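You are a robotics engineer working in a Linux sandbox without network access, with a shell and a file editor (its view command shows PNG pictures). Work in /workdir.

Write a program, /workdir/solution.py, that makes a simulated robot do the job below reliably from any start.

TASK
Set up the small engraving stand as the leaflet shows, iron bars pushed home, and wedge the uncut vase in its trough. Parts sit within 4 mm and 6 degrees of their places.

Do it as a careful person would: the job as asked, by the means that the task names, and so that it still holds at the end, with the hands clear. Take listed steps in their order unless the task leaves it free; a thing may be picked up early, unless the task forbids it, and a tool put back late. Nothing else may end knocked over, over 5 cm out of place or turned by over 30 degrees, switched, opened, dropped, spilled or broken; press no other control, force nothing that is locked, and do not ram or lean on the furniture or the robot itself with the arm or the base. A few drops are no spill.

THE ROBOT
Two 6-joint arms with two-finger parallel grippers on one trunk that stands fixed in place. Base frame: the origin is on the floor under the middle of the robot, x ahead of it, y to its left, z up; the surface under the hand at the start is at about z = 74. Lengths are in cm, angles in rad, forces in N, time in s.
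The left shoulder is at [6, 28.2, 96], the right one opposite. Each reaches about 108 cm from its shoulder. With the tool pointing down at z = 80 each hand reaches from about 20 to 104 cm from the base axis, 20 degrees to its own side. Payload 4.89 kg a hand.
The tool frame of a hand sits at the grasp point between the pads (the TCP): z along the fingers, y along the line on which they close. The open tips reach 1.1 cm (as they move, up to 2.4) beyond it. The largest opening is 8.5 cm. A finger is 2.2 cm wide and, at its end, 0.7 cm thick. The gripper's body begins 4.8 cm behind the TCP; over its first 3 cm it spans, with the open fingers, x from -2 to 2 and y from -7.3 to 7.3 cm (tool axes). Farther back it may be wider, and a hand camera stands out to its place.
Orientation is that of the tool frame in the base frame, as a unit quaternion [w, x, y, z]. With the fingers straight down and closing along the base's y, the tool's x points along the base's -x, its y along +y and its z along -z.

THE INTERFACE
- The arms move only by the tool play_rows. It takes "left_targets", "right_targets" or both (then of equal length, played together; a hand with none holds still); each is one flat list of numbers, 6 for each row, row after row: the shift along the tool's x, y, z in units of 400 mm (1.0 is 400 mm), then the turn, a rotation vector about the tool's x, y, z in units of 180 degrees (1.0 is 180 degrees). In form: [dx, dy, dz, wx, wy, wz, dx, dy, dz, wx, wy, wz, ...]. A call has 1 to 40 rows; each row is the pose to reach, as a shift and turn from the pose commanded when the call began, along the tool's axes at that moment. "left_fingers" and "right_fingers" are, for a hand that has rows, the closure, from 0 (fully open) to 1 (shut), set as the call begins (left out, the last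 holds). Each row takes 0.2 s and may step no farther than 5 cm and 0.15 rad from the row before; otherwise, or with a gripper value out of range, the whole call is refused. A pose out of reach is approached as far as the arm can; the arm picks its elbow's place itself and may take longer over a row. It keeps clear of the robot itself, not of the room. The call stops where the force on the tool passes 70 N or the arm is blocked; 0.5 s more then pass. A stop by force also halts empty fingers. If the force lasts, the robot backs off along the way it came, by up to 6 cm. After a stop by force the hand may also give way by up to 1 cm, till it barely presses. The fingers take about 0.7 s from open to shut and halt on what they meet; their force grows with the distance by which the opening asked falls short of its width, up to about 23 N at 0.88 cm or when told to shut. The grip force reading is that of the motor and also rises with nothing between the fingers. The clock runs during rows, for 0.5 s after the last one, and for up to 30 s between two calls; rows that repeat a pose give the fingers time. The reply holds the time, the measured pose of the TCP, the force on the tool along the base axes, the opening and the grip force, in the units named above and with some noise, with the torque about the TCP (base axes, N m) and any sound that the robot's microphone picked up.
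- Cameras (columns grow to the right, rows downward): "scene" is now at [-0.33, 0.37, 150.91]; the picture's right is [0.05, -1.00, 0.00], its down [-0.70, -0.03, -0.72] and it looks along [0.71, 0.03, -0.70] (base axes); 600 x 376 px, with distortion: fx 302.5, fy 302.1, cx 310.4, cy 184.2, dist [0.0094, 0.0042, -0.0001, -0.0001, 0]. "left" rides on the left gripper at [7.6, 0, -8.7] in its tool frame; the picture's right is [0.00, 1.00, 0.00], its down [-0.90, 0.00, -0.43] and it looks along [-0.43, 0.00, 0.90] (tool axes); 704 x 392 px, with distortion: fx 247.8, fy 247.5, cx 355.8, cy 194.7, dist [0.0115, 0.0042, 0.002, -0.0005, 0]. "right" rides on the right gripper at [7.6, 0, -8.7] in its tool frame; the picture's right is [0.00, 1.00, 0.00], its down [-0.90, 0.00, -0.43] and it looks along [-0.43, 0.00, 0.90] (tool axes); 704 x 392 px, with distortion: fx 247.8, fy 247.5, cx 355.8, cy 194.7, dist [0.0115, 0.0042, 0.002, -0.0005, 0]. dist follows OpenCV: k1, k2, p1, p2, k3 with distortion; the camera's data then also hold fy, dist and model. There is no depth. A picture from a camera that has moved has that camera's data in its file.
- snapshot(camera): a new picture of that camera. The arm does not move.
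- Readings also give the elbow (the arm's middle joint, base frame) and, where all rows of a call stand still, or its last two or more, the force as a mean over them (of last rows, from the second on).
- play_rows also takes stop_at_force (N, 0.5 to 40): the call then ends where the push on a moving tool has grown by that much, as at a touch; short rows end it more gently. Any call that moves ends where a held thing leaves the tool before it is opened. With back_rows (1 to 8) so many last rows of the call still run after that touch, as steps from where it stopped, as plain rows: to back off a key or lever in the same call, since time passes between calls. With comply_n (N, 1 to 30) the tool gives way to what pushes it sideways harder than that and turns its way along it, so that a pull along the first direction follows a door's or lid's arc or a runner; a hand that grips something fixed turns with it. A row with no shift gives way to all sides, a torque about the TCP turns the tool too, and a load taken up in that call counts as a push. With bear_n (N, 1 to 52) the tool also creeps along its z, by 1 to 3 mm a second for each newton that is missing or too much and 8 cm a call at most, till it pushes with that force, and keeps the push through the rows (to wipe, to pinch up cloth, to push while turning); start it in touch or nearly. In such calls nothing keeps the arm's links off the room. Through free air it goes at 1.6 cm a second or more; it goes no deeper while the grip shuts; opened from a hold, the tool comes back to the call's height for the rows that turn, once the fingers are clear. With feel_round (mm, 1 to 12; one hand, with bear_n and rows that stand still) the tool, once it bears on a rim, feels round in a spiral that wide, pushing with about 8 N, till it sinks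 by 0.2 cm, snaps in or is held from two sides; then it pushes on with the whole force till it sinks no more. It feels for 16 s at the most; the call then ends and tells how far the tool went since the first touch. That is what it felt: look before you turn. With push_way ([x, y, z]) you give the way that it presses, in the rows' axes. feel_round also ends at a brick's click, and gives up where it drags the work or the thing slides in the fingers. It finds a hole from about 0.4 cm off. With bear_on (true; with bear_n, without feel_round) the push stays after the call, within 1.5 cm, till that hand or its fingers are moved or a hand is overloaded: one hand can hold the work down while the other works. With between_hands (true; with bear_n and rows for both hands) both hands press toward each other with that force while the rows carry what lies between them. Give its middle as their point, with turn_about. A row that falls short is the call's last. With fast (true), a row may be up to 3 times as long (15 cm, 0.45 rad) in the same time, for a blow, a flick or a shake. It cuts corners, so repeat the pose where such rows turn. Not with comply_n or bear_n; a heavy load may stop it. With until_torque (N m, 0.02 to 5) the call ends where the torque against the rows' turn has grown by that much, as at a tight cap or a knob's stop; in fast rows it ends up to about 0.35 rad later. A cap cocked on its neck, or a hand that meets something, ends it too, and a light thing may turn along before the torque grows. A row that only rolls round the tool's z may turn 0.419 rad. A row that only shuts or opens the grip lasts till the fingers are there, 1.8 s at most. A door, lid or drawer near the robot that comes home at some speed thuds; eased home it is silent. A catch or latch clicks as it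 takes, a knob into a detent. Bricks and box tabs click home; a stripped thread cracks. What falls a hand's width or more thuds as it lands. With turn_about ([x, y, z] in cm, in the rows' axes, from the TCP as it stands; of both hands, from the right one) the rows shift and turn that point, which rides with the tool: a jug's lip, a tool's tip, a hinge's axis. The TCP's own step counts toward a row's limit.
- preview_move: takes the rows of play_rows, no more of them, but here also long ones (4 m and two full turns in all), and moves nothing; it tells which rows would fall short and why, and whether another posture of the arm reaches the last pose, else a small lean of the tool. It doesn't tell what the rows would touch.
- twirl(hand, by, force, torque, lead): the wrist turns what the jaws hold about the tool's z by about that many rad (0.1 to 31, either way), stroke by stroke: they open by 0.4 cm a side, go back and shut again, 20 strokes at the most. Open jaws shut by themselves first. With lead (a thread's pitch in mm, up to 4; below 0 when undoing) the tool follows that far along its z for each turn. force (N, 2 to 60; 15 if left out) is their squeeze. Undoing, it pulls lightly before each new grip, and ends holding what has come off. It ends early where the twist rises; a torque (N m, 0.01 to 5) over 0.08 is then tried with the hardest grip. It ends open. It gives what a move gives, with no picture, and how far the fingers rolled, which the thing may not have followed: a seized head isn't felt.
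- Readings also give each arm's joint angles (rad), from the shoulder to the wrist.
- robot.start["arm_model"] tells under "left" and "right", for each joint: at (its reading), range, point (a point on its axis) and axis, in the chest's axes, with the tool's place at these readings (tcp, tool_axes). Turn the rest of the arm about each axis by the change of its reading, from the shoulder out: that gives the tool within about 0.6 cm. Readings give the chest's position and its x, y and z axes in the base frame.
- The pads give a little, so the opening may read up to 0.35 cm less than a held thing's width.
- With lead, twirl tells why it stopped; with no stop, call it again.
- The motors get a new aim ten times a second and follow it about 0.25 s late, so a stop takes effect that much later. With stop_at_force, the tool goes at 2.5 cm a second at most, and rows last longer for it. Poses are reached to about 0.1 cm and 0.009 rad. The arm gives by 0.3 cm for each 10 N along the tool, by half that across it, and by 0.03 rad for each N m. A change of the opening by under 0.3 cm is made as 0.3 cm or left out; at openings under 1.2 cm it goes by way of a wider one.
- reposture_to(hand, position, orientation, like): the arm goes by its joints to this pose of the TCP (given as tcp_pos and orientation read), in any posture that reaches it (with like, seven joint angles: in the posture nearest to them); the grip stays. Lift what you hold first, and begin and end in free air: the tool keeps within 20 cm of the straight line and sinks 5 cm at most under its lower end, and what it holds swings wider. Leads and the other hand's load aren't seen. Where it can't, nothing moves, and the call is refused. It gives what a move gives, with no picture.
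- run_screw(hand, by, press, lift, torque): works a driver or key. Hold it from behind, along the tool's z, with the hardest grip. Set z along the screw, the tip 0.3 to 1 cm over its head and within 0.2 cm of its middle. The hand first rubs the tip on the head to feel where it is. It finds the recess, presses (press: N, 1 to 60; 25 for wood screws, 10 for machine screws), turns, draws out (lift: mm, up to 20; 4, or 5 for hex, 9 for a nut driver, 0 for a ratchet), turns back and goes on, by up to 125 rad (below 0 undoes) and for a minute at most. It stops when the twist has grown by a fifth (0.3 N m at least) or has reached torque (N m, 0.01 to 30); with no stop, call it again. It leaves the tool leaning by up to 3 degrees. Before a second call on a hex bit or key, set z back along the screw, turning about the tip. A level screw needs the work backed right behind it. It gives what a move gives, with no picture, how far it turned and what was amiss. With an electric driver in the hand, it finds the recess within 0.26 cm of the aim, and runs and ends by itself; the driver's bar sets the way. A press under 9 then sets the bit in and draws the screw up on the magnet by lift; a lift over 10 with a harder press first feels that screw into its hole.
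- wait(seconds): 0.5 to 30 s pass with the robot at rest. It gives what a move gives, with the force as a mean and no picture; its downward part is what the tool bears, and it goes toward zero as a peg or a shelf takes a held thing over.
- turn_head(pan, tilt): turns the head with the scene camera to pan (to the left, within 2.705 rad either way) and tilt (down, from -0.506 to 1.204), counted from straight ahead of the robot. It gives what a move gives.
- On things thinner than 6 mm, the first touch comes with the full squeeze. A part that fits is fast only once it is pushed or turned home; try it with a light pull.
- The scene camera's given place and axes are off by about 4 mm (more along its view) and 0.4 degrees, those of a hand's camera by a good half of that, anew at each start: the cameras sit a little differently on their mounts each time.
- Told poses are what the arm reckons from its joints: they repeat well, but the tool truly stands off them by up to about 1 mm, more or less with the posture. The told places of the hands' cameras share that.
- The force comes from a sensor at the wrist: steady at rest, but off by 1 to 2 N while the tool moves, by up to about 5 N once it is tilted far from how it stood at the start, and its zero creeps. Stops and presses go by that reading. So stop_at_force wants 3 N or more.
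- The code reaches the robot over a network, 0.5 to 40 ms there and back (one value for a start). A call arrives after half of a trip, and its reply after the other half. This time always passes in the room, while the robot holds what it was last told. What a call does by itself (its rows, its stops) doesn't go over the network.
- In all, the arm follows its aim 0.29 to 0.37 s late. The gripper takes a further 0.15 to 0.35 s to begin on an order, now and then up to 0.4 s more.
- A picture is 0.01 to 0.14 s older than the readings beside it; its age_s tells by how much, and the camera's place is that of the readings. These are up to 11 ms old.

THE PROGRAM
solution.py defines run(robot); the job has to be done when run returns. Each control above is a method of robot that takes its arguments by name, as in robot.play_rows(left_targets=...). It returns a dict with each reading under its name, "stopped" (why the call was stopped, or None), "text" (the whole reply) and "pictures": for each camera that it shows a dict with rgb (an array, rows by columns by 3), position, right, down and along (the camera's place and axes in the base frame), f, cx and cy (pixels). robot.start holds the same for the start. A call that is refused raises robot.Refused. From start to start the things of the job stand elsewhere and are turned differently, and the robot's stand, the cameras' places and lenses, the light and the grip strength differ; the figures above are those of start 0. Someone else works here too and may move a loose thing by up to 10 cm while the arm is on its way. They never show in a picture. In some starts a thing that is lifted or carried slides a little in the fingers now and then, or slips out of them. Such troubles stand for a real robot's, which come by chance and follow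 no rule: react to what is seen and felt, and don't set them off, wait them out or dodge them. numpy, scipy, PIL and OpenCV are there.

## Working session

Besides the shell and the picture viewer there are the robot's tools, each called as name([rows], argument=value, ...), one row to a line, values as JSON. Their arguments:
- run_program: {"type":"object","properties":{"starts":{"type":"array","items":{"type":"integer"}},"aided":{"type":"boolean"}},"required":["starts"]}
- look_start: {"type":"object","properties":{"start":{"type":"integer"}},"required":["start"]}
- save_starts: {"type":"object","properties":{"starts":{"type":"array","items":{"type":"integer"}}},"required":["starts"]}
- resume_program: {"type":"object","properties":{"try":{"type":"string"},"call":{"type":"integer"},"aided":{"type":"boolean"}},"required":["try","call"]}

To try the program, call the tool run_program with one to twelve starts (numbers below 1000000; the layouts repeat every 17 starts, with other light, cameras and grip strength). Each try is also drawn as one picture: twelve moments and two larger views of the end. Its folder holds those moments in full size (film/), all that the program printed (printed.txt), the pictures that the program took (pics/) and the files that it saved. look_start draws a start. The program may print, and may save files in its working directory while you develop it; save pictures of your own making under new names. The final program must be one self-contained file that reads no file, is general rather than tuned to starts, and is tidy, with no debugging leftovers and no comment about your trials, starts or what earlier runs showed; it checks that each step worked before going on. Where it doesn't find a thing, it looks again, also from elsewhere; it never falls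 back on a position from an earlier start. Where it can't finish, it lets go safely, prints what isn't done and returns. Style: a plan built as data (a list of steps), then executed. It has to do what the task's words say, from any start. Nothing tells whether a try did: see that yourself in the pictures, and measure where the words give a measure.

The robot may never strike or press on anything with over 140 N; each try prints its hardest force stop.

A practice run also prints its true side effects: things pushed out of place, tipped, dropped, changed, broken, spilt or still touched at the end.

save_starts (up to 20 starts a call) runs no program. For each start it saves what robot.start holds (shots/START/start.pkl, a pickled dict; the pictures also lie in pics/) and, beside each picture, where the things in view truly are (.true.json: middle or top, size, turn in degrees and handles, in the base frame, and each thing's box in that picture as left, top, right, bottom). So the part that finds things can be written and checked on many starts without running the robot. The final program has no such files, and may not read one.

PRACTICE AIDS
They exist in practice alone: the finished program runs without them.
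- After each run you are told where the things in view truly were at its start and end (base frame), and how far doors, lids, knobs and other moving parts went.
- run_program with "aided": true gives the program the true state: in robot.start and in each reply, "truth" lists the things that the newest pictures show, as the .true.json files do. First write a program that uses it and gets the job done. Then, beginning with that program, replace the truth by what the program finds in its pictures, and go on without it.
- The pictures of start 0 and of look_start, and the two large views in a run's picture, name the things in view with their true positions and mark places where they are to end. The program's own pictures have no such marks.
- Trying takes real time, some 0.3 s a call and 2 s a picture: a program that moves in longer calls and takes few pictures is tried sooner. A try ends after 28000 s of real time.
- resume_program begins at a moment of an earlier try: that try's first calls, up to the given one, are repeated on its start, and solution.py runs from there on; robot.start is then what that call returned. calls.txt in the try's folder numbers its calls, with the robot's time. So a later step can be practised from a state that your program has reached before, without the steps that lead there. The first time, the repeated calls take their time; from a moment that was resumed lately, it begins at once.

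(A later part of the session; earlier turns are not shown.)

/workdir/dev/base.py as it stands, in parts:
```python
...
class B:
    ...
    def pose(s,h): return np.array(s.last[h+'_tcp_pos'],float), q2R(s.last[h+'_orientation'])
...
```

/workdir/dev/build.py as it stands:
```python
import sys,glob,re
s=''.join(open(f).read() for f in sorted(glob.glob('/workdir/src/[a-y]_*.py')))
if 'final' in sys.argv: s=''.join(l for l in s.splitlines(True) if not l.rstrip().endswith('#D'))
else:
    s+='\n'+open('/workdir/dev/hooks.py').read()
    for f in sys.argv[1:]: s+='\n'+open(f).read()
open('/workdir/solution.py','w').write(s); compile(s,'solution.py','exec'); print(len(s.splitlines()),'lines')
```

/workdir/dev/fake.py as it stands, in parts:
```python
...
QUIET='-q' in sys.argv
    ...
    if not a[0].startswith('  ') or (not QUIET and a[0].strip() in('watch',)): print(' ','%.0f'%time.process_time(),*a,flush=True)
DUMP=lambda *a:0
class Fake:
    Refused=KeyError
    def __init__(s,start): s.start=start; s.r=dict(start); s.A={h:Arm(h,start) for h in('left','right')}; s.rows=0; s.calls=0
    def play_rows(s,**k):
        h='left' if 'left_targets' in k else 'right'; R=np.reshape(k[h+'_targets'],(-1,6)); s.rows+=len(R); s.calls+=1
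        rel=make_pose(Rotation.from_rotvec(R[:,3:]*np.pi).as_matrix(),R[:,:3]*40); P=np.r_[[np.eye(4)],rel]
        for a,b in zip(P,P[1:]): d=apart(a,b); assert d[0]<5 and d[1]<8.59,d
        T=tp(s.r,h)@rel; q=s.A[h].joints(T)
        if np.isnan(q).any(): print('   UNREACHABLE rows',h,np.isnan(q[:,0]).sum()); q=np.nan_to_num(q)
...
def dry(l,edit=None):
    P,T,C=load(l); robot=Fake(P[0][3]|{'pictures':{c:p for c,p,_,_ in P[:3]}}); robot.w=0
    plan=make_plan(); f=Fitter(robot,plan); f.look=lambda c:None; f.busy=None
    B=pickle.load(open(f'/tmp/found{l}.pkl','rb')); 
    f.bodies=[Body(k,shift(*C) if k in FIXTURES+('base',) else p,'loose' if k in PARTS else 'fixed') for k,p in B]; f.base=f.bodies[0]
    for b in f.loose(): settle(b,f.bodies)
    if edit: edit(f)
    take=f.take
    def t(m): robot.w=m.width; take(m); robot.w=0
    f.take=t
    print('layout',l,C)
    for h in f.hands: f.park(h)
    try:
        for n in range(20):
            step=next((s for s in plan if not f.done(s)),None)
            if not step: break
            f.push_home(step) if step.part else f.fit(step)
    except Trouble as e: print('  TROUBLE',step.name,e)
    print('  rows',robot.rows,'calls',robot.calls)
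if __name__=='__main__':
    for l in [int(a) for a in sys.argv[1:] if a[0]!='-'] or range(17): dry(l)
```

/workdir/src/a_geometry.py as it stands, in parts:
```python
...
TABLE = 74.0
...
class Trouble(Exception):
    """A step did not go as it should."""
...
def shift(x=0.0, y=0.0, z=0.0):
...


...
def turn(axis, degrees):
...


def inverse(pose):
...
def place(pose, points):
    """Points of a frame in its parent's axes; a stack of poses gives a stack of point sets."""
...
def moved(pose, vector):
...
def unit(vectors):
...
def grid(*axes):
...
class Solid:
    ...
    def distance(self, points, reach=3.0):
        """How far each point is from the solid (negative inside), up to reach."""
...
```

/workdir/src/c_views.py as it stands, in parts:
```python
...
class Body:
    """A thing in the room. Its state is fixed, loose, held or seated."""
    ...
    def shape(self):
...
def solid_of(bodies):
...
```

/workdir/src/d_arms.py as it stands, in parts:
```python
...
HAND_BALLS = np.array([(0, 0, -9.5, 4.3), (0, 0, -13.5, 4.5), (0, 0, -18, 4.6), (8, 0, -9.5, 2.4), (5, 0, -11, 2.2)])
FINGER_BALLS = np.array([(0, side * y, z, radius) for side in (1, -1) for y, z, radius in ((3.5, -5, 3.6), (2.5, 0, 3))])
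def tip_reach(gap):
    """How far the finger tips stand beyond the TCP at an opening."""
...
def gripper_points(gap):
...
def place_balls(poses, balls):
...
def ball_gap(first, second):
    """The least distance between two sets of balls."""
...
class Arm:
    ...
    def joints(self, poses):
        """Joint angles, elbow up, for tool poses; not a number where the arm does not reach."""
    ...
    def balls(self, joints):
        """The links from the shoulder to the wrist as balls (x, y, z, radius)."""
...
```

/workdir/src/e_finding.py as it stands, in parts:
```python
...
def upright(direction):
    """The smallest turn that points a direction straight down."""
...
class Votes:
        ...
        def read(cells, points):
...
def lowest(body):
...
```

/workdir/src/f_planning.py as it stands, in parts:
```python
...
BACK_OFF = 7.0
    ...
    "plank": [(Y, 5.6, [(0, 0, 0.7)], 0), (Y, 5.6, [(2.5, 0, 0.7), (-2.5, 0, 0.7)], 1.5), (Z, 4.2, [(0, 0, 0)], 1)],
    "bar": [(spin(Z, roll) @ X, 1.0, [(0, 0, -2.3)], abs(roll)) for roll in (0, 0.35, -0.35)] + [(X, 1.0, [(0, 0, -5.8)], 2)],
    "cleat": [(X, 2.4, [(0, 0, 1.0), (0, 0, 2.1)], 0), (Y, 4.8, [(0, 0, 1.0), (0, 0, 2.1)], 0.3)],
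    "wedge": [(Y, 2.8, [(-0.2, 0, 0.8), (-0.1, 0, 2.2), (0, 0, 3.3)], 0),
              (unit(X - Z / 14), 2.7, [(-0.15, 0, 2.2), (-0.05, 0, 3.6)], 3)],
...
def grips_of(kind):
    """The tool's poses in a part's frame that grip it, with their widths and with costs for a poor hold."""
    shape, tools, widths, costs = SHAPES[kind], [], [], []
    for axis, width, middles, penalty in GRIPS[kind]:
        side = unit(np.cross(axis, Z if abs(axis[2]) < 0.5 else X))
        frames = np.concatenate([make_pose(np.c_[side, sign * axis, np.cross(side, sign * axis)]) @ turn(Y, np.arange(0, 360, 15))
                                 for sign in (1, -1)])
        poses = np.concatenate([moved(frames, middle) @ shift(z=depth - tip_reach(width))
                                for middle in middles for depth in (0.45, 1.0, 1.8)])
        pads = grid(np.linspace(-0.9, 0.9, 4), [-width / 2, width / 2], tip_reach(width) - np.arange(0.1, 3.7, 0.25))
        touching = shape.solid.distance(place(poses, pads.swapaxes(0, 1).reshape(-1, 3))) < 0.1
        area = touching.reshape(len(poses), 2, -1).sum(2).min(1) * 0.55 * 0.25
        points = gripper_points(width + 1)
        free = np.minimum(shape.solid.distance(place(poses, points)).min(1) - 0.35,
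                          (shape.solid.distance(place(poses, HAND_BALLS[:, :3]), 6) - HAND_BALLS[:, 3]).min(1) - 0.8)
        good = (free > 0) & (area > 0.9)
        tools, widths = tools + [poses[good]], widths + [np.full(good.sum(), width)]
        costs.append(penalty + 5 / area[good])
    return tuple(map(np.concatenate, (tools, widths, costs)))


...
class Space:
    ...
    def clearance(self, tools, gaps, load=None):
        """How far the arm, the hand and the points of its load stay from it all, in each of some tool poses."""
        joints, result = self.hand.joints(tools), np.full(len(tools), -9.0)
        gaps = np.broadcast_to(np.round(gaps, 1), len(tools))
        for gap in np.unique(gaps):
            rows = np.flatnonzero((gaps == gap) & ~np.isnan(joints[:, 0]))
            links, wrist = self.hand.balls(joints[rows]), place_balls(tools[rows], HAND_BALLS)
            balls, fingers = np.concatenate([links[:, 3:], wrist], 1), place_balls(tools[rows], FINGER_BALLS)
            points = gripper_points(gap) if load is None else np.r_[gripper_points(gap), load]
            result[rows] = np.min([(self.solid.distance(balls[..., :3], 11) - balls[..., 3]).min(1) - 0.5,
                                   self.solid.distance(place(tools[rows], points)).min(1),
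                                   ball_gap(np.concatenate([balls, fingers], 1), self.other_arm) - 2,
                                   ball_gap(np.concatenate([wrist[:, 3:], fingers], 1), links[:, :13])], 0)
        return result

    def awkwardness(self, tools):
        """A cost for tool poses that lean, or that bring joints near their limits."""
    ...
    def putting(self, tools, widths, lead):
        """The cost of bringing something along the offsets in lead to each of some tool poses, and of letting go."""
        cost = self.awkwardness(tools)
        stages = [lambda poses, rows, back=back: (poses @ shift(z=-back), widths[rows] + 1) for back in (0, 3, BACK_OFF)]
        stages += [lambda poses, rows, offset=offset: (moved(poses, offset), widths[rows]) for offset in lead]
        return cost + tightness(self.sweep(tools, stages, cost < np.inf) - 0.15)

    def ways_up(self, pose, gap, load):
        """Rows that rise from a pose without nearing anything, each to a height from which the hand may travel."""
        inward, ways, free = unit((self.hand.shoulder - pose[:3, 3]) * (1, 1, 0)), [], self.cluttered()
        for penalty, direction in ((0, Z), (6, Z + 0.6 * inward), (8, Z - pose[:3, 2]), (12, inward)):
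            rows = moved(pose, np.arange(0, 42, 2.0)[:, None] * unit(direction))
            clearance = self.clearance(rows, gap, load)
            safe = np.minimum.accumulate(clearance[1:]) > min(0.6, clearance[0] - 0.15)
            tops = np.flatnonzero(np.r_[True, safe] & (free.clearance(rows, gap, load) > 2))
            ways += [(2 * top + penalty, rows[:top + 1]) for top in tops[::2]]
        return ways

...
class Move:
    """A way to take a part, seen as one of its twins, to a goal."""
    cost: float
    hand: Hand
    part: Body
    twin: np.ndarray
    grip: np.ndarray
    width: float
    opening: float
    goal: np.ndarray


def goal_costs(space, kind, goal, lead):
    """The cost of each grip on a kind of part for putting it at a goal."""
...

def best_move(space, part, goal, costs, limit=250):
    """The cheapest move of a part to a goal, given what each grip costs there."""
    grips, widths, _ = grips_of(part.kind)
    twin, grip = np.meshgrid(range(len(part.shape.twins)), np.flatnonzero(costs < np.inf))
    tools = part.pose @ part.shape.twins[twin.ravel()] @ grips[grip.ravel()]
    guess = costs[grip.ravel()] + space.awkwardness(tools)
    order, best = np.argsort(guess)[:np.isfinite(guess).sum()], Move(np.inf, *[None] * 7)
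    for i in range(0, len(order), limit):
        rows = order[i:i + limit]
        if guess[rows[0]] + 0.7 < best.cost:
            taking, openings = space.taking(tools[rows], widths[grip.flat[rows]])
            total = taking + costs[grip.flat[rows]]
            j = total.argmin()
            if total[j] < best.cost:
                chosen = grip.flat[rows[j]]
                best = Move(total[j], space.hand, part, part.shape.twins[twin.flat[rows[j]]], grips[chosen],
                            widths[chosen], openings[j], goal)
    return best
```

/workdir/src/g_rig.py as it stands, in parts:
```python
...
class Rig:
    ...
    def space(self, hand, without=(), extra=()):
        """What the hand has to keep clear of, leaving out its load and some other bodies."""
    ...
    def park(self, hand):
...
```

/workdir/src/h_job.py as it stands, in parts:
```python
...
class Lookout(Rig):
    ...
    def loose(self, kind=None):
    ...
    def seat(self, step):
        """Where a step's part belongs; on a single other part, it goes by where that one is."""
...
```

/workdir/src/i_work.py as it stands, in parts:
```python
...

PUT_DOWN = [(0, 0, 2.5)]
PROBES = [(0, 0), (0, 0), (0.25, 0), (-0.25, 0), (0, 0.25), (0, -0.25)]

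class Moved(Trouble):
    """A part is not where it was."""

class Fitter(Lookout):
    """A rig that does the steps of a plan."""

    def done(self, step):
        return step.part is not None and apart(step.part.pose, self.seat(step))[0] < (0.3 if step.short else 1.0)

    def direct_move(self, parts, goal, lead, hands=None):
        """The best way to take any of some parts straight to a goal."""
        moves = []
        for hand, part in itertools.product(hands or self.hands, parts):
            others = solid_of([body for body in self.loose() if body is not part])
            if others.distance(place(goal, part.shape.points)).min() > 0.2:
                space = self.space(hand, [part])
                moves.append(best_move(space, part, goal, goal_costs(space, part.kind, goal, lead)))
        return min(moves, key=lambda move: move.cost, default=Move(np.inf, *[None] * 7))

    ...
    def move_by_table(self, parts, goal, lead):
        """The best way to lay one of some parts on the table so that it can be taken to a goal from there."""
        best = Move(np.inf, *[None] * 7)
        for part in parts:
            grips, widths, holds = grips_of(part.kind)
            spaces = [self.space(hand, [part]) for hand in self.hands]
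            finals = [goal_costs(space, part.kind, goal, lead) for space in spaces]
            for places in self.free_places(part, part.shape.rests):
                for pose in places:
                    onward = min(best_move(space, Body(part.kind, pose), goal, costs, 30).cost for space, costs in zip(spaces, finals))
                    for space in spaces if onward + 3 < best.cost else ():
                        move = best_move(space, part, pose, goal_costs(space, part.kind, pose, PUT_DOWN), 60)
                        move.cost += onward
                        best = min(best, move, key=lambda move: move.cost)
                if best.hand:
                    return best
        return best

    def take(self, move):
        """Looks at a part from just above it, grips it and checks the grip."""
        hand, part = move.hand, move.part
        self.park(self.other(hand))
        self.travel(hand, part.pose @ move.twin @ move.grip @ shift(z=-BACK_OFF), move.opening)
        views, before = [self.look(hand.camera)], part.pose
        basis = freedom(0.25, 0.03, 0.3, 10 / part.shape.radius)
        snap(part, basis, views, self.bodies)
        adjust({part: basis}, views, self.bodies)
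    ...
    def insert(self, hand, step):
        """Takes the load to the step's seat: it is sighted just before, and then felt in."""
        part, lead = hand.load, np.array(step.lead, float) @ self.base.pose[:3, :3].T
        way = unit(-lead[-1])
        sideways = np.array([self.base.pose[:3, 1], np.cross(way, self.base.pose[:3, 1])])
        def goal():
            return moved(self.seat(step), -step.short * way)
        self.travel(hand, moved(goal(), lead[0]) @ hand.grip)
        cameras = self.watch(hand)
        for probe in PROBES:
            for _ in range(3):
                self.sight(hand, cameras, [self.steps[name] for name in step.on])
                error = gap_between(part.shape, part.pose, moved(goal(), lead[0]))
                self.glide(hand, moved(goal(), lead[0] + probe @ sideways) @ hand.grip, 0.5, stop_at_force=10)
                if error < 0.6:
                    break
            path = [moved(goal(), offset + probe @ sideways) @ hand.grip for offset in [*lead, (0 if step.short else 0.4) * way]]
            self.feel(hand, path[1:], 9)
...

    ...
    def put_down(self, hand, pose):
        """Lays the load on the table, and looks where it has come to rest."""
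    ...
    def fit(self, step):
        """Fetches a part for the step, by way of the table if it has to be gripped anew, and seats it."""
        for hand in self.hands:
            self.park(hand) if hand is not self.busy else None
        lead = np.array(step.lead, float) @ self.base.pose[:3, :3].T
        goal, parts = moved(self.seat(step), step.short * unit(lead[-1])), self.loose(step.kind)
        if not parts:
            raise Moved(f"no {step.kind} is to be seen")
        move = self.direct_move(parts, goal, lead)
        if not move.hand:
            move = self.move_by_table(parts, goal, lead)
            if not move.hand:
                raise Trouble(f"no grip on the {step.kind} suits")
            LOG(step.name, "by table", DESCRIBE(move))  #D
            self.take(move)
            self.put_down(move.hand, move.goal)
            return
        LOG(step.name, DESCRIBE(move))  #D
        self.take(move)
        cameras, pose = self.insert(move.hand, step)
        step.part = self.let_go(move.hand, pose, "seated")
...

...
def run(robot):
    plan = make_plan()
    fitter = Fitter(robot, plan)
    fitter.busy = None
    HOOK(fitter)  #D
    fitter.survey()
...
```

```bash
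cd /workdir && cat > /tmp/r.py <<'EOF'
import sys; sys.argv=['','-q']; __name__='x'
exec(open('/workdir/dev/fake.py').read())
def parts(sp,T,gap):
    q=sp.hand.joints(T); links=sp.hand.balls(q); wrist=place_balls(T,HAND_BALLS); balls=np.r_[links[3:],wrist]; f=place_balls(T,FINGER_BALLS)
    d=sp.solid.distance(balls[:,:3],11)-balls[:,3]-.5
    return 'balls %.1f(%d) pts %.1f other %.1f self %.1f'%(d.min(),d.argmin(),sp.solid.distance(place(T,gripper_points(gap))).min(),ball_gap(np.r_[balls,f],sp.other_arm)-2,ball_gap(np.r_[wrist[3:],f],links[:13]))
def mb(self,ps,goal,lead):
    part=ps[0]; g,w,c=grips_of(part.kind)
    for h in self.hands:
        print(h.name,h.pose[:3,3],h.offset,h.wrist,h.hand)
        sp=self.space(h,[part]); T=part.pose@g; G=goal@g; tip=(g@shift(z=tip_reach(2.8)))[:,:3,3]
        for i in np.flatnonzero((w==2.8)&(T[:,2,2]<-0.4)&(G[:,2,2]<-0.2)&(abs(np.linalg.norm(tip-[-.1,0,2.2],axis=1)-.45)<.01)):
            print('  z',G[i,:3,2],'cam up %.1f'%G[i,2,0],'|',parts(sp,T[i],4.8),'|',parts(sp,G[i],3.8),h.joints(G[i]))
    raise Trouble('x')
Fitter.move_by_table=mb
dry(1)
EOF
OMP_NUM_THREADS=1 python /tmp/r.py 2>/dev/null| tail -n +13 | sed 's/np.float64//g'| cut -c1-400
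```

```text
left [ 34.  42. 114.] -13.398876 10.003627999999999 24.212034
  z [-0.   -0.5  -0.87] cam up 0.5 | balls -2.3(18) pts 0.5 other 3.0 self 3.2 | balls 3.5(0) pts 0.3 other 22.5 self 19.8 [0.58 0.72 1.16 2.19 1.14 2.21]
  z [-0.   -0.71 -0.71] cam up 0.7 | balls 1.4(18) pts 0.6 other 2.5 self 5.8 | balls 2.2(15) pts 0.4 other 23.7 self 20.8 [0.51 0.7  1.35 2.51 0.91 2.24]
  z [-0.   -0.87 -0.5 ] cam up 0.9 | balls 1.9(10) pts 0.8 other 4.9 self 8.6 | balls -0.5(15) pts 0.0 other 24.9 self 21.5 [0.46 0.76 1.45 2.87 0.68 2.35]
  z [-0.   -0.97 -0.26] cam up 1.0 | balls 1.2(10) pts 1.1 other 4.8 self 11.4 | balls -4.4(12) pts -1.0 other 25.6 self 22.0 [0.43 0.91 1.44 3.34 0.5  2.62]
  z [-0.   -0.97 -0.26] cam up -1.0 | balls 1.2(10) pts 1.1 other 4.8 self 10.6 | balls -4.4(12) pts 0.1 other 25.6 self 17.7 [ 0.43  0.91  1.44  3.34  0.5  -0.52]
  z [-0.   -0.87 -0.5 ] cam up -0.9 | balls 1.9(10) pts 0.8 other 4.9 self 8.6 | balls -2.9(18) pts 0.2 other 24.9 self 16.8 [ 0.46  0.76  1.45  2.87  0.68 -0.79]
  z [-0.   -0.71 -0.71] cam up -0.7 | balls 3.5(0) pts 0.6 other 2.5 self 5.8 | balls -1.1(18) pts 0.4 other 23.7 self 15.3 [ 0.51  0.7   1.35  2.51  0.91 -0.9 ]
  z [-0.   -0.5  -0.87] cam up -0.5 | balls 2.2(10) pts 0.5 other 3.0 self 3.2 | balls 0.8(18) pts 0.3 other 22.5 self 13.4 [ 0.58  0.72  1.16  2.19  1.14 -0.93]
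right [ 34. -38. 114.] 13.396911999999997 10.000425 24.205866000000004
  z [-0.   -0.5  -0.87] cam up 0.5 | balls 3.5(0) pts 0.5 other nan self nan | balls 3.5(0) pts 0.3 other 33.8 self 3.4 [ 0.31  0.4   1.56  1.78  2.07 -1.21]
  z [-0.   -0.71 -0.71] cam up 0.7 | balls 1.4(18) pts 0.6 other 47.0 self 12.1 | balls 2.2(15) pts 0.4 other 32.9 self 0.6 [ 0.39  0.49  1.48  1.6   2.28 -1.04]
  z [-0.   -0.87 -0.5 ] cam up 0.9 | balls 3.5(0) pts 0.8 other 42.0 self 11.6 | balls -0.5(15) pts 0.0 other 32.0 self -1.7 [ 0.45  0.6   1.38  1.34  2.47 -0.81]
  z [-0.   -0.97 -0.26] cam up 1.0 | balls 3.5(0) pts 1.1 other 39.1 self 11.2 | balls -3.1(15) pts -1.0 other 31.5 self -2.9 [ 0.48  0.74  1.24  0.94  2.6  -0.46]
  z [-0.   -0.97 -0.26] cam up -1.0 | balls 3.5(0) pts 1.1 other nan self nan | balls -3.1(15) pts 0.1 other 31.5 self 4.8 [0.48 0.74 1.24 0.94 2.6  2.68]
  z [-0.   -0.87 -0.5 ] cam up -0.9 | balls 3.5(0) pts 0.8 other nan self nan | balls -2.9(18) pts 0.2 other 32.0 self 6.2 [0.45 0.6  1.38 1.34 2.47 2.34]
  z [-0.   -0.71 -0.71] cam up -0.7 | balls 3.5(0) pts 0.6 other nan self nan | balls -1.1(18) pts 0.4 other 32.9 self 7.7 [0.39 0.49 1.48 1.6  2.28 2.1 ]
  z [-0.   -0.5  -0.87] cam up -0.5 | balls 3.5(0) pts 0.5 other nan self nan | balls 0.8(18) pts 0.3 other 33.8 self 9.9 [0.31 0.4  1.56 1.78 2.07 1.93]
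  TROUBLE wedge x
  rows 1930 calls 155
```

```bash
cd /workdir && python - <<'EOF'
p='/workdir/src/f_planning.py'; s=open(p).read()
s=s.replace("self.other_arm) - 2,","self.other_arm),").replace("links[:, :13])], 0)","links[:, :13]) + 1.5], 0)")
s=s.replace("turn(Y, np.arange(0, 360, 15))\n","turn(Y, np.arange(0, 360, 10))\n")
s=s.replace("[(-0.2, 0, 0.8), (-0.1, 0, 2.2), (0, 0, 3.3)]","[(-0.2, 0, 1.0), (-0.1, 0, 2.2), (0, 0, 3.0), (0, 0, 3.7)]")
s=s.replace("cost < np.inf) - 0.15)","cost < np.inf) - 0.1)")
open(p,'w').write(s)
p='/workdir/dev/fake.py'; s=open(p).read()
s=s.replace("    f.take=t\n","""    f.take=t; let=f.let_go
    def lg(h,pose,state):
        b=let(h,pose,state)
        if state=='loose': b.pose=moved(b.pose,(TABLE-lowest(b))*Z)
        return b
    f.let_go=lg
""")
s=s.replace("DUMP=lambda *a:0","""DUMP=lambda *a:0
if QUIET:
    def DESCRIBE(m):
        a=lambda t:round(float(np.degrees(np.arccos(-t[2,2].clip(-1,1)))))
        return '%s%.1f(%d>%d%s)'%(m.hand.name[0].upper(),m.cost,a(m.part.pose@m.twin@m.grip),a(m.goal@m.grip),'n' if m.opening<m.width+1.5 else '')
    def LOG(*a):
        if not a[0].startswith('  '): print(a[0].split()[-1][:3],*a[1:],end=' ',flush=True)
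        elif a[0].strip()=='watch' and not a[1]: print('NOWATCH',end=' ')
""").replace("print('layout',l,C)","print(l,end=': ')").replace("range(20)","range(17)")
open(p,'w').write(s)
EOF
export OMP_NUM_THREADS=1; (python dev/fake.py -q 0 1 2 3 4 5 6 7 8 > /tmp/o1 2>&1 & python dev/fake.py -q 9 10 11 12 13 14 15 16 > /tmp/o2 2>&1; wait); cat /tmp/o1 /tmp/o2 | cut -c1-420
```

```text
0: leg L1.5(0>0) leg L1.7(10>10) leg L1.7(10>10) leg L2.0(10>10) bea L2.7(0>0) bea R2.7(0>0) pla R2.9(10>10) bar L4.7(0>0) bar L6.6(9>10n) cle L3.4(10>10) vas R3.1(1>0)   TROUBLE wedge no grip on the wedge suits
  rows 1942 calls 154
1: leg R1.5(0>0) leg L1.9(0>0) leg L1.5(0>0) leg L2.0(0>0) bea R2.7(0>0) bea R2.8(0>0) pla R3.2(10>10n) bar L4.8(0>0) bar R5.2(1>0) cle R3.1(30>30) vas R2.9(1>0) wed L7.2(40>50)   rows 2114 calls 166
2: leg L1.5(0>0) leg L1.6(0>0) leg L1.5(0>0) leg L1.6(0>0) bea L2.7(0>0) bea R2.9(10>10) pla R2.4(0>0) bar L5.1(1>0) bar L5.5(1>0) cle L2.2(10>10) vas R3.0(1>0) wed by table L9.1(10>10) NOWATCH wed L5.9(50>40)   rows 2232 calls 178
3: leg L1.7(0>0) leg R1.8(10>10) leg L1.6(0>0) leg R2.1(0>0) bea R2.7(0>0) bea R2.7(0>0) pla R2.3(10>10) bar L5.3(16>0) bar L6.1(1>0) cle R4.2(40>40)   TROUBLE cleat there is no clear way for the right hand
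  rows 1721 calls 132
4: leg L1.5(0>0) leg L1.6(0>0) leg L1.5(0>0) leg L1.6(0>0) bea L2.8(0>0) bea R2.9(10>10) pla R2.1(0>0) bar L5.3(1>0)   TROUBLE right bar no grip on the bar suits
  rows 1357 calls 110
5: leg L1.5(0>0) leg L1.8(0>0) leg L1.5(0>0) leg L4.8(40>50) bea L2.7(0>0) bea R2.7(0>0) pla R2.4(0>0) bar L5.3(2>0) bar L8.1(18>20) cle by table R9.8(0>0) cle R5.9(40>50) vas R2.9(1>0)   TROUBLE wedge no grip on the wedge suits
  rows 2178 calls 168
6: leg L3.6(37>40) leg R1.6(0>0) leg L1.5(0>0) leg L2.1(10>10) bea L2.7(0>0) bea R2.7(0>0) pla R1.9(0>0) bar L5.1(2>0) bar L5.7(1>0) cle R2.0(0>0) vas R2.9(1>0) wed R6.0(40>50)   TROUBLE wedge there is no clear way for the right hand
  rows 2057 calls 160
7: leg L1.5(0>0) leg R1.5(0>0) leg L1.5(0>0) leg L1.7(0>0) bea L2.7(0>0) bea R2.7(0>0) pla R3.4(10>10n) bar L4.7(0>0) bar L5.6(1>0) cle R2.5(10>10) vas R2.9(1>0) wed by table L9.5(20>20) NOWATCH wed L6.0(50>40)   rows 2180 calls 177
8: leg R1.5(0>0) leg R1.6(0>0) leg L1.5(0>0) leg L2.0(0>0) bea R2.7(0>0) bea R2.7(0>0) pla R2.0(10>10) bar L4.8(0>0) bar R5.6(1>0) cle R3.0(30>30) vas R2.9(1>0) wed R6.0(40>50)   TROUBLE wedge there is no clear way for the right hand
  rows 2052 calls 159
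9: leg L1.6(0>0) leg R2.0(0>0) leg L2.0(10>10) leg L4.2(36>40) bea L2.7(0>0) bea R2.7(0>0) pla R2.5(0>0) bar R5.4(1>0) bar L6.4(1>0n) cle L3.3(10>10)   TROUBLE cleat there is no clear way for the left hand
  rows 1777 calls 132
10: leg L1.5(0>0) leg L1.6(0>0) leg L1.5(0>0) leg L1.6(0>0) bea L2.8(0>0) bea R2.7(0>0) pla R4.2(10>10n) bar L5.3(1>0) bar L6.0(1>0n) cle L2.0(0>0) vas R3.0(1>0)   TROUBLE wedge no grip on the wedge suits
  rows 1956 calls 154
11: leg L3.7(38>40) leg R1.7(0>0) leg L1.6(0>0) leg L1.8(0>0) bea L2.7(0>0) bea L3.0(0>0) pla R2.2(0>0) bar L5.2(2>0)   TROUBLE right bar no grip on the bar suits
  rows 1399 calls 110
12: leg L1.5(0>0) leg R1.8(10>10) leg L1.5(0>0) leg L2.4(20>20) bea L2.9(10>10) bea R2.7(0>0) pla R2.3(0>0) bar L5.2(3>0)   TROUBLE right bar no grip on the bar suits
  rows 1396 calls 110
13: leg L1.6(0>0) leg L1.6(0>0) leg L1.6(0>0) leg L1.6(0>0) bea L2.7(0>0) bea R2.7(0>0) pla R2.1(10>10) bar L5.2(2>0) bar L5.6(2>0) cle L2.4(10>10) vas R3.0(1>0) wed L10.2(50>40)   rows 2125 calls 167
14: leg R1.6(0>0) leg L2.1(0>0) leg L1.6(0>0)   TROUBLE front right leg no grip on the leg suits
  rows 520 calls 41
15: leg L1.5(0>0) leg L1.6(0>0) leg L1.5(0>0) leg L1.7(0>0) bea L2.7(0>0) bea R2.7(0>0) pla R2.2(0>0) bar L4.7(0>0) bar L4.8(1>0) cle L1.9(0>0) vas R3.0(1>0) wed L6.4(40>50)   rows 2058 calls 165
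16: leg L1.5(0>0) leg R1.5(0>0) leg L1.5(0>0) leg L1.7(0>0) bea L2.7(0>0) bea R2.7(0>0) pla R1.9(0>0) bar L6.0(2>0) bar L7.0(1>0) cle L5.7(20>70n) vas R2.9(1>0) wed by table L9.2(10>10) wed L6.0(50>40)   rows 2275 calls 179
```

```bash
cd /workdir && python - <<'EOF'
p='/workdir/src/f_planning.py'; s=open(p).read()
s=s.replace("""                                   ball_gap(np.concatenate([wrist[:, 3:], fingers], 1), links[:, :13]) + 1.5], 0)""",
"""                                   10 * (ball_gap(np.concatenate([wrist[:, 3:], fingers], 1), links[:, :13]) + 1.5)], 0)""")
s=s.replace("for depth in (0.45, 1.0, 1.8)]","for depth in (-0.4, 0.45, 1.0, 1.8)]")
s=s.replace("""for roll in (0, 0.35, -0.35)] + [(X, 1.0, [(0, 0, -5.8)], 2)],""","""for roll in (0, 0.2, -0.2, 0.4, -0.4)]
           + [(X, 1.0, [(0, 0, -5.8), (0, 0, 0.5), (0, 0, 3.5)], 2)],""")
a=s.index('def best_move')
s=s[:a]+'''def best_move(space, part, goal, lead, costs, batch=250):
    """The cheapest move of a part to a goal, given what each grip costs there."""
    grips, widths, _ = grips_of(part.kind)
    twin, grip = grid(range(len(part.shape.twins)), np.flatnonzero(costs < np.inf)).reshape(-1, 2).T.astype(int)
    tools = part.pose @ part.shape.twins[twin] @ grips[grip]
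    guess = costs[grip] + space.awkwardness(tools)
    order, best = np.argsort(guess)[:np.isfinite(guess).sum()], Move()
    for rows in np.split(order, range(batch, len(order), batch)):
        if not len(rows) or guess[rows[0]] + 0.7 > best.cost:
            break
        taking, openings = space.taking(tools[rows], widths[grip[rows]])
        totals = taking + costs[grip[rows]]
        for i in np.argsort(totals)[:min(8, np.sum(totals < best.cost))]:
            tool, chosen = tools[rows[i]], grip[rows[i]]
            load = place(inverse(grips[chosen]), part.shape.points)
            if (space.ways_up(tool, widths[chosen], load) and space.ways_up(tool @ shift(z=-BACK_OFF), openings[i])
                    and space.ways_up(moved(goal, lead[0]) @ grips[chosen], widths[chosen], load)):
                best = Move(totals[i], space.hand, part, part.shape.twins[twin[rows[i]]], grips[chosen], widths[chosen],
                            openings[i], goal)
                break
    return best
'''
s=s.replace('''    cost: float
    hand: Hand
    part: Body
    twin: np.ndarray
    grip: np.ndarray
    width: float
    opening: float
    goal: np.ndarray
''','''    cost: float = np.inf
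    hand: Hand = None
    part: Body = None
    twin: np.ndarray = None
    grip: np.ndarray = None
    width: float = None
    opening: float = None
    goal: np.ndarray = None


def cheapest(moves):
    return min(moves, key=lambda move: move.cost, default=Move())
''')
s=s.replace("def ways_up(self, pose, gap, load):","def ways_up(self, pose, gap, load=None):")
open(p,'w').write(s)

p='/workdir/src/i_work.py'; s=open(p).read()
a=s.index('    def direct_move'); b=s.index('    def take(')
s=s[:a]+'''    def goal(self, step):
        """Where the step's part is let go, and the offsets along which it comes there."""
        lead = np.array(step.lead, float) @ self.base.pose[:3, :3].T
        return moved(self.seat(step), step.short * unit(lead[-1])), lead

    def spaces_at(self, step, part):
        """What the hands will have to keep clear of when a step comes, if it is done with that part."""
        earlier = [s for s in self.plan[:self.plan.index(step)] if not s.part]
        used = [body for body in self.loose() if any(s.kind == body.kind for s in earlier)]
        built = [Body(s.kind, self.base.pose @ s.seat) for s in earlier]
        return [self.space(hand, [part] + used, built) for hand in self.hands]

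    def direct_move(self, step, part):
        """The best way to take a part straight to the step's seat."""
        goal, lead = self.goal(step)
        return cheapest(best_move(space, part, goal, lead, goal_costs(space, part.kind, goal, lead))
                        for space in self.spaces_at(step, part))

    def free_places(self, part):
        """Poses in which a part could be laid on the table, away from everything and from the finished stand."""
        stand = [Body(step.kind, self.base.pose @ step.seat) for step in self.plan]
        solid = solid_of([body for body in self.bodies if body is not part] + stand)
        spots = place(self.base.pose, grid(np.arange(-15, 16, 2.0), np.arange(-52, 53, 2.0), [1.0]).reshape(-1, 3))
        room = np.minimum(solid.distance(spots, 8), 0.5 * solid.distance(spots + 10 * Z, 16))
        merit = room - 0.03 * np.linalg.norm(spots - part.position, axis=1) - 0.05 * np.maximum(spots[:, 0] - 65, 0)
        turns = np.concatenate([turn(Z, np.arange(0, 360, 30)) @ upright(rest) for rest in part.shape.rests])
        turns = moved(turns, (TABLE - place(turns, part.shape.points)[..., 2].min(1))[:, None] * Z)
        for _ in range(6):
            spot = spots[merit.argmax()]
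            merit = np.where(np.linalg.norm(spots - spot, axis=1) < 10, -np.inf, merit)
            poses = moved(turns, spot * (1, 1, 0))
            points = place(poses, part.shape.points)
            on_table = place(inverse(self.base.pose), points)[..., 0].min(1) > -20
            yield poses[on_table & (solid.distance(points).min(1) > 1.5)]

    def move_by_table(self, step, part):
        """The best way to lay a part on the table now so that it can be taken to the step's seat from there."""
        best, (goal, lead) = Move(), self.goal(step)
        later = [(space, goal_costs(space, part.kind, goal, lead)) for space in self.spaces_at(step, part)]
        for tries, places in enumerate(self.free_places(part)):
            for pose in places:
                onward = cheapest(best_move(space, Body(part.kind, pose), goal, lead, costs, 40) for space, costs in later)
                for space in [self.space(hand, [part]) for hand in self.hands if onward.cost + 2 < best.cost]:
                    move = best_move(space, part, pose, PUT_DOWN, goal_costs(space, part.kind, pose, PUT_DOWN), 80)
                    move.cost += onward.cost + unsteadiness(part.shape, pose)
                    best = cheapest([best, move])
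            if best.hand and tries:
                break
        return best

    def foresee(self, step):
        """A move that fetches out a part that the stand would be in the way of later, if there is such a part."""
        for later in {s.kind: s for s in self.plan[self.plan.index(step):] if s.kind != step.kind}.values():
            for part in self.loose(later.kind):
                cost = self.direct_move(later, part).cost
                if cost > HARD and part not in self.fetched:
                    move = self.move_by_table(later, part)
                    if move.cost < min(cost + 2, 2 * HARD):
                        self.fetched.append(part)
                        return move
        return Move()

'''+s[b:]
a=s.index("        for hand in self.hands:\n            self.park(hand) if hand is not self.busy"); b=s.index("        LOG(step.name, DESCRIBE(move))")
s=s[:a]+'''        for hand in self.hands:
            self.park(hand)
        parts, aside = self.loose(step.kind), self.foresee(step)
        if not parts:
            raise Moved(f"no {step.kind} is to be seen")
        goal = self.goal(step)[0]
        covering = [part for part in self.loose() if solid_of([part]).distance(place(goal, SHAPES[step.kind].points)).min() < 0.3]
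        move = cheapest(self.direct_move(step, part) for part in parts if covering in ([], [part]))
        if not aside.hand and not move.hand:
            aside = cheapest(self.move_by_table([s for s in self.plan if s.kind == part.kind and not s.part][0], part)
                             for part in covering or parts)
        if aside.hand:
            LOG(step.name, "by table", aside.part.kind, DESCRIBE(aside))  #D
            self.take(aside)
            return self.put_down(aside.hand, aside.goal)
        if not move.hand:
            raise Trouble(f"no grip on the {step.kind} suits")
'''+s[b:]
s=s.replace('''        part, lead = hand.load, np.array(step.lead, float) @ self.base.pose[:3, :3].T
''','''        part, lead = hand.load, self.goal(step)[1]
''').replace("return moved(self.seat(step), -step.short * way)","return self.goal(step)[0]")
s=s.replace("self.free_places(part, part.shape.rests)","self.free_places(part)")
s=s.replace("    fitter.busy = None\n","")
s=s.replace('''class Fitter(Lookout):
    """A rig that does the steps of a plan."""
''','''def unsteadiness(shape, pose):
    """A cost for laying a shape down on a small foot."""
    points = place(pose, shape.points)
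    foot = np.ptp(place(inverse(pose), points[points[:, 2] < TABLE + 0.05]), axis=0)
    return 0.7 * (pose[2, 3] - TABLE) / max(np.median(foot), 1.0)


class Fitter(Lookout):
    """A rig that does the steps of a plan."""

    def __init__(self, robot, plan):
        super().__init__(robot, plan)
        self.fetched = []
''')
s=s.replace("PUT_DOWN = [(0, 0, 2.5)]","PUT_DOWN = [(0, 0, 2.5)]\nHARD = 8.0")
open(p,'w').write(s)
EOF
sed -i 's/range(17):$/range(20):/' dev/fake.py; sed -i 's/or range(20)/or range(17)/' dev/fake.py; sed -i "s/print('  rows',robot.rows,'calls',robot.calls)/print('  cpu %.0f'%(time.process_time()-t0))/; s/^    P,T,C=load(l); robot=Fake/    t0=time.process_time();P,T,C=load(l); robot=Fake/" dev/fake.py
export OMP_NUM_THREADS=1; (timeout 560 python dev/fake.py -q 0 1 2 3 4 5 6 7 8 > /tmp/o1 2>&1 & timeout 560 python dev/fake.py -q 9 10 11 12 13 14 15 16 > /tmp/o2 2>&1; wait); cat /tmp/o1 /tmp/o2 | sed 's/leg [LR][12]\.[0-9]([0-9>]*) //g; s/bea [LR]2\.[0-9]([0-9>]*) //g; s/vas R[23]\.[0-9]([0-9>]*) //g'| cut -c1-420
```

```text
0: leg by table wedge L11.8(30>30) NOWATCH pla R2.9(10>10) bar L4.7(0>0) bar L6.6(9>10n) cle L3.4(10>10) wed L5.9(50>40)   cpu 38
1: pla R3.2(10>10n) bar L4.8(0>0) bar R5.2(1>0) cle R3.1(30>30) wed L7.2(40>50)   cpu 27
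2: leg by table wedge R8.9(0>0) NOWATCH pla R2.4(0>0) bar L5.1(1>0) bar L5.5(1>0) cle L2.2(10>10) wed R5.8(50>40)   cpu 42
3: leg by table wedge R9.2(0>0) NOWATCH pla R2.3(10>10) bar L5.3(16>0) bar L6.1(1>0) cle R4.2(40>40) wed R5.8(50>40)   cpu 33
4: leg by table bar L14.1(3>1) pla R2.1(0>0) bar L5.0(1>0) bar L5.3(1>0) cle R2.3(0>0) wed R5.9(40>50)   cpu 34
5: leg by table cleat L10.4(20>20) NOWATCH leg by table wedge R9.9(0>0) leg L4.8(40>50) pla R2.4(0>0) bar L5.3(2>0) bar L8.1(18>20) cle L5.3(50>40) wed R5.8(50>40)   cpu 83
6: leg L3.6(37>40) pla R1.9(0>0) bar L5.1(2>0) bar L5.7(1>0) cle R2.0(0>0) wed R6.0(40>50)   cpu 25
7: leg by table wedge R9.1(0>0) NOWATCH pla R3.4(10>10n) bar L4.7(0>0) bar L5.6(1>0) cle R2.5(10>10) wed R5.8(50>40)   cpu 44
8: pla R2.0(10>10) bar L4.8(0>0) bar R5.6(1>0) cle R3.0(30>30) wed R6.0(40>50)   cpu 22
9: leg by table cleat L6.8(30>30) leg by table wedge R9.1(0>0) NOWATCH leg L4.1(36>40) pla R2.5(0>0) bar R5.4(1>0) bar L6.4(1>0n) cle L1.7(0>0) wed R5.8(50>40)   cpu 46
10: leg by table wedge R10.4(10>10) pla R4.2(10>10n) bar L5.3(1>0) bar L6.0(1>0n) cle L2.0(0>0) wed R5.9(60>30)   cpu 37
11: leg by table bar R11.4(2>1) leg L3.7(38>40) bea L3.0(0>0) pla R2.2(0>0) bar R5.2(1>0) bar L5.4(2>0) cle R2.1(0>0) wed R6.6(50>40n)   cpu 28
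12: leg by table bar L11.1(1>1) leg by table wedge L14.8(30>30) NOWATCH pla R2.3(0>0) bar L5.0(1>0) bar L5.4(3>0) cle L1.7(0>0) wed L6.3(40>50)   cpu 39
13: pla R2.1(10>10) bar L5.2(2>0) bar L5.6(2>0) cle L2.4(10>10) wed L10.2(50>40)   cpu 198
14: leg by table wedge R9.4(0>0) NOWATCH leg by table leg L9.7(0>0) leg L4.8(60>30) bea R3.0(10>10) pla R2.5(0>0) bar R5.2(1>0) bar R6.3(1>0n) cle R2.2(10>10) wed R5.8(50>40)   cpu 75
15: pla R2.2(0>0) bar L4.7(0>0) bar L4.8(1>0) cle L1.9(0>0) wed L6.4(40>50)   cpu 33
16: leg by table wedge R9.7(0>0) NOWATCH pla R1.9(0>0) bar L5.9(4>11) bar L7.0(1>0) cle L5.0(30>60) wed R5.8(50>40)   cpu 42
```

```bash
cd /workdir
python dev/build.py
```

```text
1823 lines
```

run_program(starts=[1,6,15], aided=true)

```text
start 1: the program ran to its end; ended at 748 s after 294 calls; force stops 0; side effects: none; picture: runs/014_start1/film.png
truly, at the start (base frame, cm): stand leg middle [49.4, 28.2, 79.6], turned 132.0 degrees; stand leg middle [73.2, -24.5, 79.6], turned -50.0 degrees; stand leg middle [59.8, 27.0, 79.6], turned 157.0 degrees; stand leg middle [78.4, 24.3, 79.6], turned 23.0 degrees; cross bearer middle [75.3, -7.1, 76.7], turned -12.0 degrees; cross bearer middle [46.8, -24.1, 76.7], turned -53.0 degrees; trough plank middle [61.6, -41.5, 76.1], turned 0.0 degrees; iron bar middle [52.8, 21.6, 76.0], turned -90.0 degrees; iron bar middle [49.9, 11.4, 74.9], turned -39.0 degrees; cleat middle [50.4, -15.5, 77.3], turned 94.0 degrees; uncut vase middle [57.5, -49.5, 77.9], turned -90.0 degrees; wedge middle [51.9, -32.2, 75.4], turned -178.0 degrees; leaflet middle [94.7, -11.9, 87.3], turned -101.0 degrees
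truly, at the end (base frame, cm): stand leg middle [57.0, -18.5, 80.8], turned 90.0 degrees; stand leg middle [66.0, -1.5, 80.8], turned -90.0 degrees; stand leg middle [57.0, -1.5, 80.8], turned 180.0 degrees; stand leg middle [66.0, -18.5, 80.8], turned 0.0 degrees; cross bearer middle [61.5, -1.5, 87.5], turned -90.0 degrees; cross bearer middle [61.6, -18.5, 87.5], turned -90.0 degrees; trough plank middle [61.6, -9.9, 89.3], turned 90.0 degrees; iron bar middle [59.5, -1.4, 88.8], turned -90.0 degrees; iron bar middle [59.5, -18.5, 88.8], turned -90.0 degrees; cleat middle [61.6, 3.7, 92.9], turned 90.0 degrees; uncut vase middle [61.6, -9.6, 93.9], turned 180.0 degrees; wedge middle [61.5, -23.1, 94.0], turned -90.0 degrees
Not done: []

start 6: the program ran to its end; ended at 1063 s after 407 calls; force stops 0; side effects: none; picture: runs/014_start6/film.png
truly, at the start (base frame, cm): stand leg middle [95.0, 23.9, 79.6], turned 168.0 degrees; stand leg middle [89.2, 31.0, 79.6], turned -70.0 degrees; stand leg middle [84.8, -11.8, 79.6], turned 106.0 degrees; stand leg middle [76.6, 8.6, 78.0], turned 90.0 degrees; cross bearer middle [54.1, 4.4, 76.7], turned -4.0 degrees; cross bearer middle [55.1, -11.0, 76.7], turned -19.0 degrees; trough plank middle [82.7, -34.5, 76.1], turned -5.0 degrees; iron bar middle [83.5, 16.4, 74.7], turned -178.0 degrees; iron bar middle [62.2, 16.2, 74.7], turned -73.0 degrees; cleat middle [55.9, -29.3, 77.3], turned -168.0 degrees; uncut vase middle [67.5, -44.5, 77.9], turned -90.0 degrees; wedge middle [60.4, -22.4, 75.4], turned -14.0 degrees
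truly, at the end (base frame, cm): stand leg middle [67.0, -13.5, 80.8], turned 179.0 degrees; stand leg middle [67.0, 3.5, 80.8], turned 0.0 degrees; stand leg middle [76.0, -13.5, 80.8], turned 90.0 degrees; stand leg middle [76.0, 3.5, 80.8], turned 180.0 degrees; cross bearer middle [71.6, 3.5, 87.5], turned 90.0 degrees; cross bearer middle [71.6, -13.5, 87.5], turned -91.0 degrees; trough plank middle [71.6, -5.0, 89.3], turned 90.0 degrees; iron bar middle [69.3, -13.4, 88.8], turned -91.0 degrees; iron bar middle [69.5, 3.6, 88.8], turned -90.0 degrees; cleat middle [71.5, 8.6, 92.9], turned -90.0 degrees; uncut vase middle [62.6, -21.9, 84.5], turned -146.0 degrees; wedge middle [60.4, -22.4, 75.4], turned 153.0 degrees
Trouble: the leg slipped out of the fingers
Trouble: the vase slipped out of the fingers
Trouble: no bar is to be seen
Trouble: no grip on the bar suits
Trouble: the bar is not where it was
Not done: ['left bar', 'right bar', 'vase', 'wedge']

start 15: the program crashed; ended at 587 s after 253 calls; force stops 0; side effects: st bar1 is still touched; picture: runs/014_start15/film.png
truly, at the start (base frame, cm): stand leg middle [50.8, 23.3, 79.6], turned 48.0 degrees; stand leg middle [74.3, 12.2, 79.6], turned 0.0 degrees; stand leg middle [57.4, 45.4, 79.6], turned 47.0 degrees; stand leg middle [72.7, 50.3, 79.6], turned 17.0 degrees; cross bearer middle [47.0, 3.6, 76.7], turned 30.0 degrees; cross bearer middle [53.8, -12.4, 76.7], turned 10.0 degrees; trough plank middle [58.9, -24.5, 76.1], turned -1.0 degrees; iron bar middle [52.9, 36.6, 76.0], turned -90.0 degrees; iron bar middle [52.9, 31.4, 76.0], turned -90.0 degrees; cleat middle [74.4, 1.1, 77.3], turned 174.0 degrees; uncut vase middle [57.5, -34.5, 77.9], turned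 -90.0 degrees; wedge middle [45.2, -11.5, 75.4], turned -131.0 degrees
truly, at the end (base frame, cm): stand leg middle [57.0, -3.5, 80.8], turned 90.0 degrees; stand leg middle [57.0, 13.4, 80.8], turned 1.0 degrees; stand leg middle [66.0, -3.5, 80.8], turned 0.0 degrees; stand leg middle [66.0, 13.5, 80.8], turned 1.0 degrees; cross bearer middle [61.5, 13.3, 87.5], turned 92.0 degrees; cross bearer middle [61.6, -3.6, 87.5], turned -90.0 degrees; trough plank middle [61.6, 4.9, 89.3], turned 90.0 degrees; iron bar middle [54.5, 12.9, 88.8], turned -86.0 degrees; iron bar middle [44.3, 13.2, 88.9], turned -91.0 degrees; uncut vase middle [57.5, -34.5, 77.9], turned -90.0 degrees; wedge middle [45.2, -11.5, 75.4], turned -131.0 degrees
Trouble: the bar slipped out of the fingers
Trouble: the left hand did not get where it was sent
Traceback (most recent call last):
  File "solution.py", line 1787, in run
    fitter.fit(step)
    ~~~~~~~~~~^^^^^^
  File "solution.py", line 1725, in fit
    cameras, pose = self.insert(move.hand, step)
                    ~~~~~~~~~~~^^^^^^^^^^^^^^^^^
  File "solution.py", line 1670, in insert
    self.glide(hand, moved(goal(), lead[0] + probe @ sideways) @ hand.grip, 0.5, stop_at_force=10)
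    ~~~~~~~~~~^^^^^^^^^^^^^^^^^^^^^^^^^^^^^^^^^^^^^^^^^^^^^^^^^^^^^^^^^^^^^^^^^^^^^^^^^^^^^^^^^^^^
  File "solution.py", line 1271, in glide
    self.arrive(hand, hand.line(hand.pose, pose, step), **options)
    ~~~~~~~~~~~^^^^^^^^^^^^^^^^^^^^^^^^^^^^^^^^^^^^^^^^^^^^^^^^^^^
  File "solution.py", line 1268, in arrive
    raise Trouble(f"the {hand.name} hand did not get where it was sent")
<run_path>.Trouble: the left hand did not get where it was sent

During handling of the above exception, another exception occurred:

Traceback (most recent call last):
  File "solution.py", line 1791, in run
    fitter.recover(trouble)
    ~~~~~~~~~~~~~~^^^^^^^^^
  File "solution.py", line 1757, in recover
    self.set_aside(hand)
    ~~~~~~~~~~~~~~^^^^^^
  File "solution.py", line 1768, in set_aside
    raise Trouble(f"there is no place to lay the {part.kind}")
<run_path>.Trouble: there is no place to lay the bar
```

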